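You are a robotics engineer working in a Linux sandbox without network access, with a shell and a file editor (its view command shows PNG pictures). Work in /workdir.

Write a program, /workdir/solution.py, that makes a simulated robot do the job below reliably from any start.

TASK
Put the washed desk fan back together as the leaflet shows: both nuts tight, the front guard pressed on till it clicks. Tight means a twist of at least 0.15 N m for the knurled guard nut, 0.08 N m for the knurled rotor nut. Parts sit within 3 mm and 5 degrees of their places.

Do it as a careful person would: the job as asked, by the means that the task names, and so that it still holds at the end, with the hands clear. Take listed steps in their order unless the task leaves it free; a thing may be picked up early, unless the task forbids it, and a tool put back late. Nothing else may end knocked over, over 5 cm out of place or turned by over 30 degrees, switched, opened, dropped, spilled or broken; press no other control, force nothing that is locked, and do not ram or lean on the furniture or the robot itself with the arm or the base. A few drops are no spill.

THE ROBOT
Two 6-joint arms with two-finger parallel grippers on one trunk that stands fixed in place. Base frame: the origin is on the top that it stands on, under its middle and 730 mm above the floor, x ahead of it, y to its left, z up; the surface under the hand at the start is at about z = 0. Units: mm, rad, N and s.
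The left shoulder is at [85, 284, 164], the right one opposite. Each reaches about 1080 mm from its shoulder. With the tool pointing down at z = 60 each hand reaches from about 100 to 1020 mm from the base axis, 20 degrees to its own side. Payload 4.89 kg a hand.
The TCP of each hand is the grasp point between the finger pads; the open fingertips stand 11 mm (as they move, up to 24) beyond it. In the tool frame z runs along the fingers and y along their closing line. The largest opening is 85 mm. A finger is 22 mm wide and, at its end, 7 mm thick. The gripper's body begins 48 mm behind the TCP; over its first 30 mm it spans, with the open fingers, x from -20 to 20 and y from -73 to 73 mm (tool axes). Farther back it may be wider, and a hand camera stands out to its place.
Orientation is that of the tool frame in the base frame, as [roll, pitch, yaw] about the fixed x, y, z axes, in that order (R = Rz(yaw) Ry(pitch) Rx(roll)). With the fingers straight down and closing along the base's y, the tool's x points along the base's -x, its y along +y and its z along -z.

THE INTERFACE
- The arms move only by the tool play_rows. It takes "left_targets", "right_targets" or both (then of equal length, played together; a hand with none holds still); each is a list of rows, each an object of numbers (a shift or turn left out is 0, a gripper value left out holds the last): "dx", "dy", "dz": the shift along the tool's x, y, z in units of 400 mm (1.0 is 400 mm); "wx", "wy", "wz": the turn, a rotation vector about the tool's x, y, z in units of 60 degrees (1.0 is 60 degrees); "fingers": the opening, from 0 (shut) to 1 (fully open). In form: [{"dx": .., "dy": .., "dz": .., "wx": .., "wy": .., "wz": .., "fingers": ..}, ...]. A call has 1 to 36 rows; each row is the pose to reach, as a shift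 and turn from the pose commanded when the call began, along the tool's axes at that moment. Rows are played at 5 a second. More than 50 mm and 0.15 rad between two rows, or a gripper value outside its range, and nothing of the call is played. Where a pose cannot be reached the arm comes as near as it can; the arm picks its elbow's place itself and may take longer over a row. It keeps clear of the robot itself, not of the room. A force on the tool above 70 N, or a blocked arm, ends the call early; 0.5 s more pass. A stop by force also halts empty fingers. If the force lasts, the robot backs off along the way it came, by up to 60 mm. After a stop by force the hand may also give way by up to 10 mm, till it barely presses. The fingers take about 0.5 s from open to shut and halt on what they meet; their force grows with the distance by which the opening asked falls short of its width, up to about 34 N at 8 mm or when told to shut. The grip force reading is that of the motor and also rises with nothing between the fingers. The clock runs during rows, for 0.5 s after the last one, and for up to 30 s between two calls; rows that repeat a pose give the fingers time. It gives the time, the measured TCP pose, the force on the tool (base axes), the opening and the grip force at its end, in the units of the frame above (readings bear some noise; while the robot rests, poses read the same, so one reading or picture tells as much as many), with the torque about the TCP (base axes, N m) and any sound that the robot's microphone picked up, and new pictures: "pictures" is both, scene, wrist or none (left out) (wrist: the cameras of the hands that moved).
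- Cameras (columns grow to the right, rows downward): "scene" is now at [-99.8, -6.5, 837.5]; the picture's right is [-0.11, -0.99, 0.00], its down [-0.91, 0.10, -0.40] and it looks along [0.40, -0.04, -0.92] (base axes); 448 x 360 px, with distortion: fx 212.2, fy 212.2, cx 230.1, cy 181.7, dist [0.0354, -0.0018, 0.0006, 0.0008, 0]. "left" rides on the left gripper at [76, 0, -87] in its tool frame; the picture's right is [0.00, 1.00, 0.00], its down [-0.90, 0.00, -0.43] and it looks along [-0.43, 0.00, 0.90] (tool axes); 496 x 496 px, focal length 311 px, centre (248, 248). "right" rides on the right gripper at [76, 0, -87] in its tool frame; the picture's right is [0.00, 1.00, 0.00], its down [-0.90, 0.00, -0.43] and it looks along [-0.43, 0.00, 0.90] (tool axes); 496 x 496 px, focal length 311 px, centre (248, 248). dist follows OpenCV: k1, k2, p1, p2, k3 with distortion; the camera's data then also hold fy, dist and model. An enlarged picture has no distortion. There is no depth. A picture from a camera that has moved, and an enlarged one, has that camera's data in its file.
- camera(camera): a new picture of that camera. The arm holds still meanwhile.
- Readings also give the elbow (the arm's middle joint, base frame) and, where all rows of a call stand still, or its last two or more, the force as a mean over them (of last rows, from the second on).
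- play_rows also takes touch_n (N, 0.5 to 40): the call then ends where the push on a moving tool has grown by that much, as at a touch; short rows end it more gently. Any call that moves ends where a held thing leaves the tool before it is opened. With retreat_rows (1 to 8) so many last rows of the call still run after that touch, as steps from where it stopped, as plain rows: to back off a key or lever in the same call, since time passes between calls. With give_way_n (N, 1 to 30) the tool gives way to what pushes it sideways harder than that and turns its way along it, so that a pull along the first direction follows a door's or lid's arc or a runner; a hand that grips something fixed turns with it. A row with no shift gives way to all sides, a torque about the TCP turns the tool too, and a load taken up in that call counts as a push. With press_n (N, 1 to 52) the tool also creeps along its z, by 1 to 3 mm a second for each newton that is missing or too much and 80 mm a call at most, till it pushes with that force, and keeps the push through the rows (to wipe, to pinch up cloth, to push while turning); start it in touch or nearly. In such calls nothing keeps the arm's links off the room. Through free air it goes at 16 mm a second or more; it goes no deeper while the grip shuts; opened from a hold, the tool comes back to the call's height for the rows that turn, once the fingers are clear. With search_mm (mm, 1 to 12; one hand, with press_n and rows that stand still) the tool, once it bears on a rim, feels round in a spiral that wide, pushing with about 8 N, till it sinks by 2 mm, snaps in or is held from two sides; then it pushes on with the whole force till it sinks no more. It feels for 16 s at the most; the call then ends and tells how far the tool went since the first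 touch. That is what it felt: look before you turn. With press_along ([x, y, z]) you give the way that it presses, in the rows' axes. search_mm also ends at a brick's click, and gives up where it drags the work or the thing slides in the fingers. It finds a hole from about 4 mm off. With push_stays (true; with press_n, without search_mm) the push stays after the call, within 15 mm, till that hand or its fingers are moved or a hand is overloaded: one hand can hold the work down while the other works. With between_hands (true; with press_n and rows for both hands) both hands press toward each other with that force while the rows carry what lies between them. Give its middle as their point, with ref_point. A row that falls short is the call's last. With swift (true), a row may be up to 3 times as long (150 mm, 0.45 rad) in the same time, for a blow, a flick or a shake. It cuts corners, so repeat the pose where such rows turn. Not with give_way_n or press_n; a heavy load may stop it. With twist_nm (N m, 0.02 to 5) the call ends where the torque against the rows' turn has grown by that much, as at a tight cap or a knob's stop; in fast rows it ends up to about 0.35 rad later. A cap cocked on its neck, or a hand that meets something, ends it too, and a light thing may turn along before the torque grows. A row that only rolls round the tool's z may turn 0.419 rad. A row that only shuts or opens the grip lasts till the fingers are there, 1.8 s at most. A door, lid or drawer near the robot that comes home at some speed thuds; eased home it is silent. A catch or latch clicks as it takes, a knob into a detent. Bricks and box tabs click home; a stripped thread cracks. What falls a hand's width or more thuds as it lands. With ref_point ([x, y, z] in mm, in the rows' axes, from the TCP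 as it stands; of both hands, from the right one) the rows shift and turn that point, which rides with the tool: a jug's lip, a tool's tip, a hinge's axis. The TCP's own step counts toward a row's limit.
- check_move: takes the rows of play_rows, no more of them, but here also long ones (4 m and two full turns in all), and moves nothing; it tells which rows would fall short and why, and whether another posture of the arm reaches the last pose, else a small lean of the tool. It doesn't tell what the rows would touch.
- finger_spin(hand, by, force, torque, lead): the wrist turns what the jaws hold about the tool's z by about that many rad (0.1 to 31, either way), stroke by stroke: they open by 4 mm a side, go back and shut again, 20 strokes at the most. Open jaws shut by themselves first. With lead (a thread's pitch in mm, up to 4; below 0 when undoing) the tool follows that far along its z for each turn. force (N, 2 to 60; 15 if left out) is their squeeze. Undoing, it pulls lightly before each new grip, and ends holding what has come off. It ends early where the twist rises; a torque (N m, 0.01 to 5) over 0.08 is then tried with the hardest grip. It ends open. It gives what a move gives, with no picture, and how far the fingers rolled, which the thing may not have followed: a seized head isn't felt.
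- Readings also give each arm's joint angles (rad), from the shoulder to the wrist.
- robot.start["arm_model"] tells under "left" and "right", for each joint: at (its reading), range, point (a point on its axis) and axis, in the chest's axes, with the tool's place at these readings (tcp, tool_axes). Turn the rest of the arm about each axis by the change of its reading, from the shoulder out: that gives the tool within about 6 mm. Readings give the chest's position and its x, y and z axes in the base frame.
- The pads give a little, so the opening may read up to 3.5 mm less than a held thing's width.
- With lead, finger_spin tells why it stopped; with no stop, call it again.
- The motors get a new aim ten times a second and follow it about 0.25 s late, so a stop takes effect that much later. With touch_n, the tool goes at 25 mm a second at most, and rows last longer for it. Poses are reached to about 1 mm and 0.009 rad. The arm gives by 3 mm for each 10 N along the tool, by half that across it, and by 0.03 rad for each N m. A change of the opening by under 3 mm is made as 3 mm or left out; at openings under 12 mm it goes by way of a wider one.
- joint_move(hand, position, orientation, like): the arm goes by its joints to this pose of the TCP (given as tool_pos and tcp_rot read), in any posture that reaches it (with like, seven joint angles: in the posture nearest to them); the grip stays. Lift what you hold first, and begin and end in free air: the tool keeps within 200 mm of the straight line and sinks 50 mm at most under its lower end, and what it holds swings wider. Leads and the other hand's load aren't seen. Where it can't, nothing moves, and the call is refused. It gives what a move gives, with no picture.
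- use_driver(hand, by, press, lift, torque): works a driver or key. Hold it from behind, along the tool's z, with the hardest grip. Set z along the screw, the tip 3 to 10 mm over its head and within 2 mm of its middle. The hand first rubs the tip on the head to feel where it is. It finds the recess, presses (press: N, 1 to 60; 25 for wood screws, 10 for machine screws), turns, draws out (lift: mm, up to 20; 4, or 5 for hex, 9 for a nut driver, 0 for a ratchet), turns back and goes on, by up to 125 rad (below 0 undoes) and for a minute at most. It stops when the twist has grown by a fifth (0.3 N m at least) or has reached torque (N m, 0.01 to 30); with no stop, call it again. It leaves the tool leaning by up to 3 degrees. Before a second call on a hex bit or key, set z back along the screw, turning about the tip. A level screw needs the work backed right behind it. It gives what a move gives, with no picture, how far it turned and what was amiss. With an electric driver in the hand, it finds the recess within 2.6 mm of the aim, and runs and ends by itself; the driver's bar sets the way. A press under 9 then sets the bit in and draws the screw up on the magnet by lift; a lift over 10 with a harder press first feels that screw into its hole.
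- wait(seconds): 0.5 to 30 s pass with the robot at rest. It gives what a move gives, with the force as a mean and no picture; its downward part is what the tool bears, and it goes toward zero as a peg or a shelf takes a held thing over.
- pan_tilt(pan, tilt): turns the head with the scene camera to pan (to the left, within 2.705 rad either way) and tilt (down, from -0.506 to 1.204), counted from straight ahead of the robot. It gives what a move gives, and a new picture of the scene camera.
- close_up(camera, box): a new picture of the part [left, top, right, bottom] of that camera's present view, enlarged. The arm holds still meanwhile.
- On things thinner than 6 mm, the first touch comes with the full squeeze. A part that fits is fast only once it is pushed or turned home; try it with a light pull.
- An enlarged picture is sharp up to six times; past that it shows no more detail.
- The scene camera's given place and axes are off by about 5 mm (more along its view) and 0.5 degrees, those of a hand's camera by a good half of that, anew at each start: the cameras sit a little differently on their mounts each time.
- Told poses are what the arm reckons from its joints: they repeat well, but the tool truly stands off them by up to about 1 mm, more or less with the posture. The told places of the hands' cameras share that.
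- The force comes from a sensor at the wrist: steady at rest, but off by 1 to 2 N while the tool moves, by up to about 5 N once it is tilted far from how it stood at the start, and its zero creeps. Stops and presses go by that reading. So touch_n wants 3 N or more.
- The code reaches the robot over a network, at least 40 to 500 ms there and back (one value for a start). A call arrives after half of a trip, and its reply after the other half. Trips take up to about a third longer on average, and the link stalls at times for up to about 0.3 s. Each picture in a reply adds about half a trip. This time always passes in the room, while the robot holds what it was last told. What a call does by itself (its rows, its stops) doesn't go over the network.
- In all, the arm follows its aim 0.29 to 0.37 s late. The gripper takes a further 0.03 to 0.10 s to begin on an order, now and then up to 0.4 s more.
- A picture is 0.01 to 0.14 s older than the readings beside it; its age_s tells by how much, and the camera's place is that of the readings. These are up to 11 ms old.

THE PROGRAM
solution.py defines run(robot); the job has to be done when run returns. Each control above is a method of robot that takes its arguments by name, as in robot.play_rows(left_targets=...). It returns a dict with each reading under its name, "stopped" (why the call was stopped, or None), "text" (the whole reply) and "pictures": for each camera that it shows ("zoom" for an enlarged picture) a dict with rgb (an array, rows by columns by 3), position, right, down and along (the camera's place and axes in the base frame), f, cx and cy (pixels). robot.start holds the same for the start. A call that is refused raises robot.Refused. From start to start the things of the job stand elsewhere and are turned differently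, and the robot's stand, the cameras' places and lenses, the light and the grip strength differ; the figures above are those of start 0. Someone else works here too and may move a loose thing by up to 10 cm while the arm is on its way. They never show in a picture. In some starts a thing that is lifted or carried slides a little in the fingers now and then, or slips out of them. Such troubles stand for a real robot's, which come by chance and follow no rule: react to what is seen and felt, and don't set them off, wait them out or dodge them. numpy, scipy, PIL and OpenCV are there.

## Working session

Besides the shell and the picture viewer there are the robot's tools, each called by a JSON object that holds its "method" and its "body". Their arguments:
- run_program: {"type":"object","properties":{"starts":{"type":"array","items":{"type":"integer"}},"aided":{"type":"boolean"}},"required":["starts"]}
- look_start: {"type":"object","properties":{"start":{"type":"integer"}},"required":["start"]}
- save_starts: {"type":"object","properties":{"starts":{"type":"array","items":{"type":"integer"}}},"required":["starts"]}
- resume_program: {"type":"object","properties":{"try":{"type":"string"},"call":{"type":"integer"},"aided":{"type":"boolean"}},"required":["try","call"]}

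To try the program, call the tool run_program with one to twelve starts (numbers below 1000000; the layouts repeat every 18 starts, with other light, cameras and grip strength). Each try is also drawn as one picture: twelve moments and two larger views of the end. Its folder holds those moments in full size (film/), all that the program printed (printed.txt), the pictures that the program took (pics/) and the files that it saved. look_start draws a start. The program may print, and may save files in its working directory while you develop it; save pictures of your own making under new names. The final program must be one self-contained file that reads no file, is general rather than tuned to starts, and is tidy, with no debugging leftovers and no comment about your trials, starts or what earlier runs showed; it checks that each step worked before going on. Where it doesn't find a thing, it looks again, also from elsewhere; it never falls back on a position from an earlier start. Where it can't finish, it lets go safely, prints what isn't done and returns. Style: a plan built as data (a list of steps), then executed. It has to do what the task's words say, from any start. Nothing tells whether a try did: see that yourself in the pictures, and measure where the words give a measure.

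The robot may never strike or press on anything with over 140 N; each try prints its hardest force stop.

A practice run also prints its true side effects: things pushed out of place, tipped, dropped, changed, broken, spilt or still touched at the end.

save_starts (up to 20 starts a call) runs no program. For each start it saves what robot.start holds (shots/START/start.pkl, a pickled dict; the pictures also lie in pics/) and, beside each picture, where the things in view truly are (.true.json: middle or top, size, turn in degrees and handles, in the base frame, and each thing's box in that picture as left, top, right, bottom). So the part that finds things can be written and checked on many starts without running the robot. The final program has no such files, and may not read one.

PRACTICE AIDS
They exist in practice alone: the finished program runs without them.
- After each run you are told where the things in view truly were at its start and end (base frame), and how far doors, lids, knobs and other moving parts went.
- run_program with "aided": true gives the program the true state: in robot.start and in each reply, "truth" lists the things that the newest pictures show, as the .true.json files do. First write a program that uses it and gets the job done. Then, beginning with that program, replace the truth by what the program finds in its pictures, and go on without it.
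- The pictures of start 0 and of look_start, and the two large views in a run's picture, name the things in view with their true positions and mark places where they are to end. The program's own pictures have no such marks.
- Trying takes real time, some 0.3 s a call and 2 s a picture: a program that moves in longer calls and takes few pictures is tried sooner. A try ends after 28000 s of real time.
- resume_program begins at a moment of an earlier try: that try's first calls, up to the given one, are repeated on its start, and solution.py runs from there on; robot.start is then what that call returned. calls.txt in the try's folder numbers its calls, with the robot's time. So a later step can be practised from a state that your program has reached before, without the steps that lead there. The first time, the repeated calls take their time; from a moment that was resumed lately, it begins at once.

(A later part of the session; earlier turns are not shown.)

```bash
cd /workdir && cat dev/s3_sight.py
```

```text
# --------------------------------------------------------------------------------------------
# Sight: rough search by patches of colour, then a close fit to edges.
# --------------------------------------------------------------------------------------------

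# A fitted place, and the share of the part's visible edges that lie where it puts them.
Fit = namedtuple("Fit", "place support")
# How far a fit may stray from its first guess: along three axes (mm), and in tilt about them (rad).
ON_TABLE = (20, 20, 0.001, 1e-5, 1e-5, 1e-5)
NEARBY = (6, 6, 0.001, 1e-5, 1e-5, 1e-5)
ON_FAN = (3, 3, 3, 0.04, 0.04, 0.04)
ANYHOW = (10, 10, 10, 0.3, 0.3, 0.3)
IN_FINGERS = (5, 0.7, 5, 0.02, 0.2, 0.05)
LEAST_SUPPORT = 0.35
MOUNT_SPREAD = (2.5, 2.5, 2.5, 0.005, 0.005, 0.005)
# The step across an edge, in each look, that counts as half sure.
EDGE_STEP = {"blue": 0.05, "red": 0.05, "dark": 0.05, "light": 0.04, "deep": 0.03, "any": 0.04}


def ramp(values, zero, one):
    return np.clip((values - zero) / (one - zero), 0, 1)


class View:
    """One picture, with the robot masked out and its colours taken relative to its own grey."""

    def __init__(self, picture, hidden, distance, tool=np.eye(3), mount=np.zeros(6)):
        self.told_at = np.array(picture["position"], float)
        self.told_axes = np.array([picture[key] for key in ("right", "down", "along")], float)
        self.focal, self.middle = picture["f"], np.array([picture["cx"], picture["cy"]]) - 0.5
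        self.tool, self.mount = tool, mount
        rgb = np.asarray(picture["rgb"], np.float32)
        self.free = np.ones(rgb.shape[:2], np.uint8)
        for points in hidden:
            self.hide(points)
        mean = rgb.mean(axis=2)
        grey = (self.free > 0) & (np.ptp(rgb, axis=2) < 0.3 * mean) & (mean > 65)
        rgb = rgb / (np.median(rgb[grey], axis=0) if grey.sum() > 500 else 130.0)
        smooth = cv2.GaussianBlur(rgb.astype(np.float32), (0, 0), 0.8)
        red, green, blue = np.moveaxis(smooth, 2, 0)
        light = smooth.mean(axis=2)
        blueness, redness = (blue - red) / (blue + red + 0.1), (red - green) / (red + green + 0.1)
        pixels_per_mm = self.focal / distance
        shade = np.log(rgb.mean(axis=2) + 0.2).astype(np.float32)
        fine = cv2.GaussianBlur(shade, (0, 0), max(0.5, 0.4 * pixels_per_mm))
        ripple = np.abs(fine - cv2.GaussianBlur(shade, (0, 0), max(1.5, 2.5 * pixels_per_mm)))
        self.ripple = cv2.GaussianBlur(ripple, (0, 0), max(2.0, 3.5 * pixels_per_mm))
        is_blue = ramp(blueness, 0.1, 0.22)
        self.looks = {"blue": is_blue, "navy": is_blue * ramp(red, 0.6, 0.48), "red": ramp(redness, 0.12, 0.3),
                      "dark": ramp(smooth.max(axis=2), 0.75, 0.55), "wires": ramp(self.ripple, 0.015, 0.04),
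                      "white": ramp(smooth.min(axis=2), 1.04, 1.2)}
        self.shades = {"blue": [blueness], "red": [redness], "dark": [-light], "light": [light],
                       "deep": [-np.log(red + 0.2)], "any": [red, blue]}

    @property
    def at(self):
        return self.told_at + self.tool @ self.mount[:3]

    @property
    def axes(self):
        return self.told_axes @ turn(self.tool @ self.mount[3:]).T

    def project(self, points):
        local = (points - self.at) @ self.axes.T
        return self.middle + self.focal * local[..., :2] / np.maximum(local[..., 2:], 1e-3)

    def hide(self, points):
        """Masks out the hull of the points."""
        points = points[(points - self.at) @ self.axes[2] > 25]
        if len(points) > 2:
            outline = cv2.convexHull(np.clip(self.project(points), -2e4, 2e4).round().astype(np.int32))
            cv2.fillConvexPoly(self.free, outline, 0)

    def hide_leaflet(self, leaflet):
        profile = [(-3, 0), (LEAFLET_RIDGE, LEAFLET_HEIGHT), (LEAFLET_DEPTH, 0)]
        self.hide(leaflet.at + np.array([[back, side * (LEAFLET_WIDTH / 2 + 3), z]
                                         for back, z in profile for side in (-1, 1)]) @ leaflet.axes.T)

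    def read(self, image, pixels):
        flat = pixels.reshape(-1, 2)
        return map_coordinates(image, [flat[:, 1], flat[:, 0]], order=1, mode="constant").reshape(pixels.shape[:-1])

    def sees(self, pixels):
        size = np.array(self.free.shape[::-1])
        column, row = np.moveaxis(np.clip(pixels.round(), 0, size - 1).astype(int), -1, 0)
        return (self.free[row, column] > 0) & np.all((pixels > 0.5) & (pixels < size - 1.5), axis=-1)


def marks_of(part):
    return [(patch.look, patch.radius * spokes(UP, 8 if patch.radius < 15 else 16) + patch.z * UP, patch.share)
            for patch in part.patches]


def mismatch(views, marks, origins, frames):
    """How badly the marks (look, points, share) agree with the pictures, for each origin and frame."""
    errors = []
    for look, local, share in marks:
        points = origins[:, None] + local @ np.swapaxes(frames, -1, -2)
        total, count = np.zeros(len(origins)), np.zeros(len(origins))
        for view in views:
            pixels = view.project(points)
            seen = view.sees(pixels)
            total += (view.read(view.looks[look], pixels) * seen).sum(axis=1)
            count += seen.sum(axis=1)
        trust = np.minimum(count / (0.4 * len(local)), 1)
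        errors.append(trust * (total / np.maximum(count, 1) - share) ** 2 + (1 - trust) * 0.3)
    return np.sqrt(np.mean(errors, axis=0))


def climb(cost, guesses, spread, rounds=9, kept=40):
    """Breeds ever closer guesses from the best ones. Gives the last of them, best first."""
    random = np.random.default_rng(0)
    for k in range(rounds + 1):
        best = guesses[np.argsort(cost(guesses))[:kept]]
        young = np.repeat(best, 12, axis=0)
        guesses = np.concatenate([best, young + random.normal(size=young.shape) * spread * 0.75 ** k])
    return best


def grid(*axes):
    return np.stack(np.meshgrid(*axes, indexing="ij"), axis=-1).reshape(-1, len(axes)).astype(float)


def outline(edge, place, view, count):
    """Points round an edge, the directions that lead off the part there, and which of them show."""
    foot, axis = place.foot[..., None, :], place.axis[..., None, :]
    radial = spokes(place.axis, count)
    points = foot + edge.z * axis + edge.radius * radial
    sight = unit(view.at - points)
    face_seen, wall_seen = edge.faces * dot(axis, sight) > 0, edge.wall * dot(radial, sight) > 0
    across = unit(np.cross(np.cross(axis, radial), sight))
    outward = edge.wall * radial + edge.faces * axis * ~(face_seen & wall_seen)[..., None]
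    across *= np.sign(dot(across, outward))[..., None]
    return points, across, (face_seen != wall_seen) | (face_seen & edge.crease)


def step_down(edge, inside, outside):
    """How much the edge's look falls from the part's side to the other."""
    drops = np.asarray(inside) - np.asarray(outside)
    return np.sqrt(np.mean(drops ** 2, axis=0)) if edge.look == "any" else np.maximum(drops[0], 0)


def contrast(views, edges, places, straddle=1.5):
    """How plainly the edges show, from 0 to 1, for each of many places."""
    total = count = 0
    for view, edge in product(views, edges):
        points, across, shown = outline(edge, places, view, 20)
        aside = across * np.maximum(straddle, 1.2 * length(points - view.at) / view.focal)[..., None]
        inner, outer = view.project(points - aside), view.project(points + aside)
        shown &= view.sees(inner) & view.sees(outer)
        drop = step_down(edge, *([view.read(shade, pixels) for shade in view.shades[edge.look]]
                                 for pixels in (inner, outer)))
        total = total + np.sum(shown * drop / (drop + 2 * EDGE_STEP[edge.look]), axis=-1)
        count = count + shown.sum(axis=-1)
    return total / np.maximum(count, 12)


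def trace(edge, place, view, window):
    """Looks across an edge: its points, their directions, how far off it is seen, how surely, the pixel size."""
    points, across, shown = outline(edge, place, view, int(np.clip(4 * edge.radius, 32, 96)))
    pixel = length(place.foot + edge.z * place.axis - view.at) / view.focal
    window = max(window, 3 * pixel)
    steps = np.linspace(-window, window, 33)
    pixels = view.project(points[:, None] + steps[:, None] * across[:, None])
    seen = shown & view.sees(pixels[:, 10:23:6]).all(axis=1)
    points, across, pixels = points[seen], across[seen], pixels[seen]
    half = int(np.clip(round(1.2 * pixel / (steps[1] - steps[0])), 1, 6))
    profiles = np.array([view.read(shade, pixels) for shade in view.shades[edge.look]])
    drop = step_down(edge, profiles[..., :-2 * half], profiles[..., 2 * half:])
    drop *= view.sees(pixels[:, :-2 * half]) & view.sees(pixels[:, 2 * half:])
    steps = steps[half:-half]
    sureness = drop / (drop + 3 * EDGE_STEP[edge.look])
    peak = np.argmax(sureness * np.exp(-0.5 * (steps / window) ** 2), axis=1)
    top = drop[np.arange(len(peak)), peak]
    near = np.abs(np.arange(len(steps)) - peak[:, None]) <= half + 1
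    weights = np.maximum(drop - 0.5 * top[:, None], 0) * near + 1e-9
    offsets = weights @ steps / weights.sum(axis=1)
    return points, across, offsets, top ** 2 / (top ** 2 + EDGE_STEP[edge.look] ** 2), pixel


def fit_edges(views, edges, guess, spread=ON_TABLE, frame=np.eye(3), reach=6.0, mount=None):
    """Moves the guess till its edges lie on those seen. With `mount`, the camera's mounting moves too."""
    place, strayed = guess, np.zeros(12)
    stiffness = 1 / np.square([*spread, *(MOUNT_SPREAD if mount is not None else [1e-6] * 6)])
    if mount is not None:
        strayed[6:] = mount
    windows = [w for w in (12, 8, 6, 4, 4, 2.5, 2.5, 1.5, 1.5, 1.0, 1.0, 1.0) if w <= reach]
    for window in windows:
        normal, pull = np.diag(stiffness), -stiffness * strayed
        agreed = looked = 0
        for view, edge in product(views, edges):
            points, across, offsets, sureness, pixel = trace(edge, place, view, window)
            slopes = np.hstack([across @ frame, np.cross(points - place.foot, across) @ frame,
                                -across @ view.tool, -np.cross(points - view.at, across) @ view.tool])
            weights = sureness / (1 + (offsets / max(0.25 * window, pixel)) ** 2) / (0.6 + 2 * pixel) ** 2
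            normal += slopes.T @ (slopes * weights[:, None])
            pull += slopes.T @ (offsets * weights)
            agreed += np.sum(sureness * (np.abs(offsets) < max(0.55, pixel)))
            looked += len(points)
        change = np.linalg.solve(normal, pull)
        strayed += change
        place = Place(place.foot + frame @ change[:3], turn(frame @ change[3:6]) @ place.axis)
        if mount is not None:
            mount += change[6:]
    return Fit(place, agreed / max(looked, 30))


def spread_out(points, apart, count):
    """The first few of the points that do not crowd an earlier one."""
    kept = []
    while len(points) and len(kept) < count:
        kept.append(points[0])
        points = points[length(points[:, :3] - points[0, :3]) > apart]
    return kept


def misfit(views, part, places):
    """How badly the part at each of many places agrees with the pictures, by patches and edges."""
    return (mismatch(views, marks_of(part), places.foot, turn(lean_of(places.axis)))
            + 0.5 * (1 - contrast(views, part.edges, places)))


def find_upright(views, part, around=None, within=0):
    """The Fit of the part standing upright on the table, anywhere or near a point; or None."""
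    step = 4 if part.radius < 30 else 6
    if around is None:
        spots = grid(np.arange(-60, 640, step), np.arange(-640, 700, step), [0])
    else:
        spots = grid(*[np.arange(-within, within + 1, step) + value for value in around[:2]], [0])
    marks = marks_of(part)
    spots = spots[mismatch(views, marks[:1], spots, np.eye(3)) < 0.5]
    errors = mismatch(views, marks, spots, np.eye(3))

    def cost(feet):
        return misfit(views, part, Place(feet, UP + 0 * feet))

    best, least = None, 0.6
    for spot in spread_out(spots[np.argsort(errors)][np.sort(errors) < 0.4], 25, 3):
        nearby = spot + grid(np.arange(-12, 13, 2), np.arange(-12, 13, 2), [0])
        fit = fit_edges(views, part.edges, upright(climb(cost, nearby, np.array([1, 1, 0]), 3, 5)[0]), reach=2.5)
        error = cost(fit.place.foot[None])[0]
        if error < least and fit.support > LEAST_SUPPORT:
            best, least = fit, error
    return best


def find_near(views, part, guess, spread, frame=np.eye(3)):
    """The Fit of the part where it may have shifted and tilted from the guess by about the spread."""
    def places(changes):
        return Place(guess.foot + changes[..., :3] @ frame.T, turn(changes[..., 3:] @ frame.T) @ guess.axis)

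    changes = np.random.default_rng(0).normal(size=(1200, 6)) * spread * np.linspace(0, 2, 1200)[:, None]
    best = climb(lambda some: misfit(views, part, places(some)) + 0.003 * length(some / spread) ** 2,
                 changes, np.array(spread) / 2, 7, 20)[0]
    return max((fit_edges(views, part.edges, start, spread, frame, reach)
                for start, reach in ((guess, 4), (places(best), 2.5))), key=lambda fit: fit.support)


def find_leaflet(overview, views):
    """The Pose of the leaflet, a busy, white-edged sheet that slopes up from the bare table; or None.

    The head's overview shows all of it; the hands' views then tell its place more truly.
    """
    slope = unit(np.array([LEAFLET_RIDGE, 0.0, LEAFLET_HEIGHT]))
    half, along = LEAFLET_WIDTH / 2, np.linspace(-1, 1, 15)

    def on_sheet(sides, ups):
        return np.array([up * slope + [0, side, 0] for side, up in product(sides, ups)])

    rising = np.linspace(10, 200, 10)
    marks = [("white", on_sheet(along * (half - 8), [4]), 1),
             ("white", grid([-6], along * (half - 8), [0]), 0),
             ("wires", on_sheet(along * (half - 30), [45, 100, 190]), 1),
             ("wires", grid([-22], along * half, [0]), 0)]
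    for side in (-1, 1):
        marks += [("white", on_sheet([side * (half - 5)], rising), 1),
                  ("wires", on_sheet([side * (half + 22)], rising), 0),
                  ("white", on_sheet(side * (half + np.array([6, 12, 20])), [4, 12, 20]), 0)]

    def cost(guesses, pictures):
        return mismatch(pictures, marks, guesses * [1, 1, 0], turn(guesses * UP))

    spread = np.array([5, 12, 0.03])
    guesses = grid(np.arange(260, 640, 10), np.arange(-300, 500, 25), np.arange(-0.3, 0.31, 0.05))
    rough = climb(lambda some: cost(some, [overview]), guesses, spread)[:1]
    if cost(rough, [overview])[0] > 0.55:
        return None
    best = climb(lambda some: cost(some, views) + 0.01 * length((some - rough) / [20, 10, 0.03]) ** 2,
                 rough + grid(np.arange(-30, 31, 2), [0], [0]), spread / 2)[0]
    return Pose(best * [1, 1, 0], turn(best * UP))


def find_left_wall(view, beyond):
    """The first long, straight border of the table left of `beyond`, or the end of what is seen of it."""
    sides = np.arange(beyond, beyond + 400, 2.0)
    pixels = view.project(grid(np.arange(60, 340, 8), sides, [0]).reshape(-1, len(sides), 3))
    light = view.read(view.shades["light"][0], pixels)
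    steps = np.where(view.sees(pixels[:, 3:]) & view.sees(pixels[:, :-3]), np.abs(light[:, 3:] - light[:, :-3]), 1)
    return sides[np.argmax(np.percentile(steps, 25, axis=0) > 0.06)]
```

```bash
cd /workdir && cat dev/s4_arm.py
```

```text
# --------------------------------------------------------------------------------------------
# The arms: reach, clearance, routes and moves.
# --------------------------------------------------------------------------------------------

UPPER_ARM, FOREARM, WRIST_LINK, TOOL_LENGTH = 425, 392, 100, 242
SHOULDER_SIDE, ELBOW_SIDE, WRIST_SIDE = 138, -131, 127
ARM_SIDE = SHOULDER_SIDE + ELBOW_SIDE + WRIST_SIDE
ELBOW_LIMIT, ROLL_LIMIT = 2.74, 3.06
FULL_OPENING, FINGER_HALF_WIDTH = 85, 11
CAMERA_AT, CAMERA_SLANT, CAMERA_FOCAL, CAMERA_MIDDLE = np.array([76.0, 0.0, -87.0]), 0.444, 311, 248
MAST = np.array([[-z * 0.15, 0, z, 45] for z in range(0, 500, 50)], float)
TRAVEL_GAP = 12
PAD_BALLS, TRUNK_BALLS = 16, 17  # so many of the first balls of a hand are its pads; of an arm, its trunk


def fingertip(opening):
    """How far the fingertips stand beyond the TCP."""
    return np.interp(opening, [0, 20, 36, 48, 58, 71, 85], [23.8, 24.2, 22.9, 21.3, 19.4, 16, 11])


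def hand_balls(opening):
    """Balls (x, y, z, radius) in the tool frame that stand for the fingers, and for the rest."""
    tip, half = fingertip(opening), opening / 2
    fingers = [[x, side * (half + 4), tip - back, 4.5]
               for side in (-1, 1) for x in (-6.5, 6.5) for back in (4.5, 13, 22, 31)]
    links = [[0, side * (half + out), tip - back, radius]
             for side in (-1, 1) for out, back, radius in ((10, 30, 10), (14, 44, 14))]
    links += [[0, side * (half / 2 + 28), -56, 19] for side in (-1, 1)]
    body = [[0, 0, -z, 42] for z in (88, 130, 170, 210, 250, 275)]
    return np.array(fingers + links + body + [[80, 0, -100, 30], [50, 0, -125, 22]], float)


def hulls_of(balls):
    round_about = unit(grid([-1, 0, 1], [-1, 0, 1], [-1, 0, 1]))
    return [ball[:3] + 1.1 * ball[3] * round_about for ball in balls]


class Arm:
    def __init__(self, link, room, name):
        self.link, self.room, self.name = link, room, name
        self.side = 1 if name == "right" else -1
        self.shoulder = np.add(link.readings["arm_model"][name]["point"][0], link.readings["chest position"])
        self.other = None
        self.held = None  # the part in the fingers
        self.in_hand = None  # its Place in the tool frame
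        self.mount = np.zeros(6)  # how far the camera sits off its told place and axes

    def reading(self, what):
        return self.link.readings[f"{self.name}_{what}"]

    @property
    def pose(self):
        return Pose(np.array(self.reading("tool_pos"), float),
                    Rotation.from_euler("xyz", self.reading("tcp_rot")).as_matrix())

    # Reach and clearance, for many poses at once.

    def posture(self, at, axes):
        """Whether each pose is in reach, the wrist's roll there, and balls that stand for the arm."""
        along = axes[:, :, 2]
        wrist = at - TOOL_LENGTH * along
        x, y, _ = (wrist - self.shoulder).T
        aside = ARM_SIDE / np.maximum(np.hypot(x, y), ARM_SIDE)
        heading = np.arctan2(y, x) - self.side * np.arcsin(aside)
        ahead = np.stack([np.cos(heading), np.sin(heading), 0 * heading], axis=-1)
        across = np.cross(UP, ahead)
        wrist_link = unit(np.cross(along, across))
        span = wrist - WRIST_LINK * wrist_link - self.shoulder
        out, up = dot(span, ahead), span[:, 2]
        bend = np.arccos(np.clip((out ** 2 + up ** 2 - UPPER_ARM ** 2 - FOREARM ** 2)
                                 / (2 * UPPER_ARM * FOREARM), -1, 1))
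        lift = np.arctan2(out, up) - np.arctan2(FOREARM * np.sin(bend), UPPER_ARM + FOREARM * np.cos(bend))
        roll = np.arctan2(dot(axes[:, :, 1], wrist_link), -dot(axes[:, :, 0], wrist_link))
        reached = ((aside < 0.9) & (bend > 0.4) & (bend < ELBOW_LIMIT) & (np.abs(roll) < ROLL_LIMIT)
                   & (np.abs(dot(along, across)) < 0.85))
        inward = self.side * across
        root = self.shoulder + SHOULDER_SIDE * inward
        elbow = root + UPPER_ARM * (np.sin(lift)[:, None] * ahead + np.cos(lift)[:, None] * UP)
        cuff = wrist - WRIST_LINK * wrist_link - WRIST_SIDE * inward
        shoulder = self.shoulder + 0 * at
        limbs = [(shoulder - 130 * UP, shoulder + 10 * UP, 66, 4), (shoulder, root + 10 * inward, 64, 4),
                 (root, elbow, 58, 9), (elbow + 10 * inward, elbow + ELBOW_SIDE * inward, 64, 4),
                 (elbow + ELBOW_SIDE * inward, cuff, 52, 9), (cuff - 15 * inward, cuff + WRIST_SIDE * inward, 48, 4),
                 (wrist - (WRIST_LINK + 15) * wrist_link, wrist, 46, 4)]
        balls = [np.column_stack([first + share * (last - first), np.full(len(at), radius)])
                 for first, last, radius, count in limbs for share in np.linspace(0, 1, count)]
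        return reached, roll, np.stack(balls, axis=1)

    def balls(self):
        """Balls that stand for the arm and hand as they are now."""
        at, axes = self.pose
        hand = hand_balls(self.reading("opening"))
        hand[:, :3] = at + hand[:, :3] @ axes.T
        return np.concatenate([self.posture(at[None], axes[None])[2][0], hand])

    def hulls(self):
        """Clouds of points whose hulls cover the arm and hand in a picture."""
        (at, axes), opening = self.pose, self.reading("opening")
        half, tip = opening / 2, fingertip(opening)
        fingers = [at + grid([-12, 12], side * np.array([half - 0.7, half + 10]), [tip + 0.7, tip - 42]) @ axes.T
                   for side in (-1, 1)]
        return fingers + hulls_of(self.balls())

    def clearance(self, poses, opening=None, without=()):
        """The least gap of arm, hand and load to anything, at each pose; -inf where out of reach.

        The finger pads and the load may touch the parts named in `without`.
        """
        at, axes = (np.array(column) for column in zip(*poses))
        reached, _, arm = self.posture(at, axes)
        local = hand_balls(self.reading("opening") if opening is None else opening)
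        hand_count = len(local)
        if self.held:
            load = skin(self.held, self.in_hand)
            local = np.concatenate([local, np.column_stack([load, np.ones(len(load))])])
        points, radii = at[:, None] + local[:, :3] @ np.swapaxes(axes, 1, 2), local[:, 3]
        trunk, limbs = arm[:, :TRUNK_BALLS], arm[:, TRUNK_BALLS:]
        foreign = np.concatenate([self.other.balls(), MAST])
        gaps = [self.room.gap(points, without) - radii,
                self.room.gap(points[:, PAD_BALLS:hand_count]) - radii[PAD_BALLS:hand_count],
                self.room.gap(limbs[..., :3]) - limbs[..., 3],
                (points[..., 2] - radii)[:, :hand_count] + 1,
                np.min(length(points[:, :, None] - trunk[:, None, :, :3]) - trunk[:, None, :, 3], axis=2) - radii,
                np.min(length(points[:, :, None] - foreign[:, :3]) - foreign[:, 3], axis=2) - radii,
                np.min(length(limbs[:, :, None, :3] - foreign[:, :3]) - foreign[:, 3], axis=2) - limbs[..., 3]]
        return np.where(reached, np.min([gap.min(axis=1) for gap in gaps], axis=0), -np.inf)

    def roll_at(self, pose):
        return self.posture(pose.at[None], pose.axes[None])[1][0]

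    # Routes run in coordinates about the arm's own foot: reach, bearing, height, lean (2) and spin.

    def coordinates(self, pose):
        x, y, _ = pose.at - self.shoulder
        bearing = np.arctan2(y, x)
        local = turn(-bearing * UP) @ pose.axes @ TOOL_DOWN
        lean = lean_of(local[:, 2])
        spin = turn_between(turn(lean), local)[2]
        spin += 2 * np.pi * np.round((-self.roll_at(pose) - self.side * 0.4 - spin) / (2 * np.pi))
        return np.array([np.hypot(x, y), bearing, pose.at[2], lean[0], lean[1], spin])

    def poses_along(self, corners, step, swing=0.12):
        points = []
        for first, last in zip(corners, corners[1:]):
            change = last - first
            way = length(change[:3] * [1, max(first[0], last[0]), 1])
            angle = abs(change[1] + change[5]) + length(change[3:5]) + abs(change[1]) * length(first[3:5])
            count = int(np.ceil(max(way / step, angle / swing) - 1e-6))
            points += [first + change * (k + 1) / count for k in range(count)]
        reach, bearing, z, lean_x, lean_y, spin = np.array(points or corners[-1:]).T
        at = np.column_stack([self.shoulder[0] + reach * np.cos(bearing),
                              self.shoulder[1] + reach * np.sin(bearing), z])
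        axes = (turn(np.outer(bearing, UP)) @ turn(np.column_stack([lean_x, lean_y, 0 * z]))
                @ turn(np.outer(spin, UP)) @ TOOL_DOWN)
        return [Pose(*pair) for pair in zip(at, axes)]

    def route_options(self, first, last):
        """Corner lists from the plainest on. A load stays low over the table for as long as it can."""
        def at_height(point, z):
            return np.concatenate([point[:2], [z], point[3:]])

        def drawn_out(point, z):
            return np.array([max(point[0], 330), point[1], z, 0, 0, point[5]])

        low, high = sorted((first[2], last[2]))
        heights = [high] + [z for z in (120, 180, 240, 300, 360, 430) if z > high + 15]
        if self.held and last[2] > first[2]:
            for share in (1, 0.85, 0.7, 0.55, 0.4, 0.25, 0.1):
                corner = first + share * (last - first)
                yield [first, at_height(corner, low), at_height(corner, high), last]
        if not self.held or high - low < 30:
            yield [first, last]
        for z in heights:
            yield [first, at_height(first, z), at_height(last, z), last]
        for z in heights:
            yield [first, drawn_out(first, max(first[2], 100)), drawn_out(first, z), drawn_out(last, z),
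                   drawn_out(last, max(last[2], 100)), last]
            yield [first, drawn_out(first, max(first[2], 100)), drawn_out(first, z), at_height(last, z), last]
            yield [first, at_height(first, z), drawn_out(last, z), drawn_out(last, max(last[2], 100)), last]
        for z, reach in product(heights, (280, 400)):
            corner = np.array([reach, (first[1] + last[1]) / 2, z, 0, 0, (first[5] + last[5]) / 2])
            yield [first, at_height(first, z), corner, at_height(last, z), last]

    def route(self, goal, opening=None, then=()):
        """Corners of a clear way to the goal that the robot can follow (and on through `then`), or None."""
        start = self.pose
        ends = self.clearance([start, goal], opening)
        if ends[1] <= 0:
            return None
        refusals = 0
        for corners in self.route_options(self.coordinates(start), self.coordinates(goal)):
            poses = self.poses_along(corners, 12)
            gone = np.cumsum([length(b.at - a.at) + 100 * length(turn_between(a.axes, b.axes))
                              for a, b in zip([start] + poses, poses)])
            needed = np.minimum(np.minimum(ends[0] + 0.25 * gone, ends[1] + 0.25 * (gone[-1] - gone)), TRAVEL_GAP)
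            gaps = self.clearance(poses, opening)
            if np.all(gaps >= needed - 2) and np.all(np.isfinite(gaps[gone > 25])):
                stride = len(poses) // 30 + 1
                if self.can_follow(poses[::-stride][::-1] + list(then)):
                    return corners
                refusals += 1
                if refusals == 4:
                    break
        return None

    # Moves. Rows are reckoned from the measured pose, so a repeated move takes out what was left.

    def rows(self, poses, opening=None):
        at, axes = self.pose
        rows, swing = [], np.zeros(3)
        for pose in poses:
            short = turn_between(axes, pose.axes)
            swing = min((short, short - 2 * np.pi * unit(short)), key=lambda way: length(way - swing))
            rows.append(dict(zip(("dx", "dy", "dz", "wx", "wy", "wz"),
                                 map(float, [*(pose.at - at) @ axes / 400, *swing * 3 / np.pi]))))
        if opening is not None:
            rows = [dict(row, fingers=opening / FULL_OPENING) for row in rows]
        return {f"{self.name}_targets": rows}

    def can_follow(self, poses):
        try:
            return "fall short" not in self.link.ask("check_move", **self.rows(poses))["text"]
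        except Trouble:
            return False

    def play(self, poses, opening=None, **options):
        """Plays the poses. Tells whether a stop that was asked for (a touch, a twist) ended them."""
        for k in range(0, len(poses), 24):
            stopped = self.link.ask("play_rows", **self.rows(poses[k:k + 24], opening), **options)["stopped"]
            if self.held and self.reading("opening") < self.held.grip.width * 0.4 and opening is None:
                raise Trouble(f"the {self.held.name} left the fingers")
            if stopped and "asked" in stopped:
                return True
            if stopped:
                raise Trouble(f"the {self.name} arm stopped: {stopped}")
        if "press_n" not in options and length(self.pose.at - poses[-1].at) > 12:
            raise Trouble(f"the {self.name} arm fell short")
        return False

    def straight(self, goal, step=25):
        at, axes = self.pose
        swing = turn_between(axes, goal.axes)
        count = int(max(1, np.ceil(length(goal.at - at) / step), np.ceil(length(swing) / 0.12)))
        return [Pose(at + (goal.at - at) * k / count, axes @ turn(swing * k / count)) for k in range(1, count + 1)]

    def slide(self, goal, **options):
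        return self.play(self.straight(goal) + [goal], **options)

    def settle(self, goal, within=0.25):
        for _ in range(3):
            at, axes = self.pose
            if length(goal.at - at) < within and length(turn_between(axes, goal.axes)) < within / 50:
                break
            self.slide(goal)

    def travel(self, goals, opening=None):
        """Goes to the first goal that has a clear way. Each goal is a pose and those to follow it."""
        if opening is not None and abs(opening - self.reading("opening")) > 3:
            self.set_fingers(opening)
        for goal, *then in goals:
            corners = self.route(goal, then=then)
            if corners:
                self.play(self.poses_along(corners, 28 if self.held else 40) + [goal])
                self.settle(goal, 1.5)
                return [goal, *then]
        raise NoWay(f"the {self.name} arm has no clear way")

    def stand_straight(self, at):
        """Sets the hand upright at a point close by, with its wrist in the middle of its range."""
        goal = Pose(at, tool_axes(self.roll_at(Pose(at, tool_axes(0)))))
        self.play(self.poses_along([self.coordinates(self.pose), self.coordinates(goal)], 10) + [goal])
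        self.settle(goal, 0.5)

    def set_fingers(self, opening):
        self.play([self.pose] * 2, opening)

    def look(self, point, half=None):
        """A View from the hand's camera: whole, or enlarged to `half` mm each way round the point."""
        at, axes = self.pose
        sight = ((point - at) @ axes - CAMERA_AT) @ turn([0, -CAMERA_SLANT, 0])
        reach = max(CAMERA_FOCAL * (half or np.inf) / max(sight[2], 1), CAMERA_MIDDLE / 6)
        if reach < CAMERA_MIDDLE - 10:
            middle = CAMERA_MIDDLE + CAMERA_FOCAL * np.array([sight[1], -sight[0]]) / sight[2]
            middle = np.clip(middle, reach + 1, 2 * CAMERA_MIDDLE - reach - 1).round()
            box = [int(value) for value in (*(middle - int(reach)), *(middle + int(reach)))]
            picture = self.link.ask("close_up", camera=self.name, box=box)["pictures"]["zoom"]
        else:
            picture = self.link.ask("camera", camera=self.name)["pictures"][self.name]
        return View(picture, self.hulls() + self.other.hulls() + hulls_of(MAST), length(sight), axes, self.mount)

    def views_of(self, part, place):
        """A View of the part's wide edges, and an enlarged one of its narrow ones."""
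        views = []
        for wide in (True, False):
            rings = np.array([(edge.radius, edge.z) for edge in part.edges if (edge.radius > 30) == wide])
            if len(rings):
                low, high = rings[:, 1].min(), rings[:, 1].max()
                views.append(self.look(place.foot + (low + high) / 2 * place.axis,
                                       1.2 * np.hypot(rings[:, 0].max(), (high - low) / 2) + 8))
        return views

    # The load.

    @property
    def load(self):
        return out_of_tool(self.pose, self.in_hand)

    def bringing(self, foot, yaw=0.0):
        """The pose that stands the load upright there, turned by yaw from how it is now."""
        axes = turn(yaw * UP) @ turn(-lean_of(self.load.axis)) @ self.pose.axes
        return Pose(foot - axes @ self.in_hand.foot, axes)

    def measure_load(self):
        """Looks how the load sits in the fingers."""
        views = self.views_of(self.held, self.load)
        fit = find_near(views, self.held, self.load, IN_FINGERS, self.pose.axes)
        if fit.support < LEAST_SUPPORT:
            raise Trouble(f"the {self.held.name} is not seen in the fingers")
        self.in_hand = into_tool(self.pose, fit.place)
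        return views


class Link:
    """The robot, with its latest readings and the sounds that it has heard."""

    def __init__(self, robot):
        self.robot, self.readings, self.sounds = robot, dict(robot.start), []

    def ask(self, control, **arguments):
        try:
            reply = getattr(self.robot, control)(**arguments)
        except self.robot.Refused as refusal:
            raise Trouble(f"{control} was refused: {refusal}") from refusal
        self.readings.update(reply)
        if reply.get("heard"):
            self.sounds.append(str(reply["heard"]))
        return reply
```

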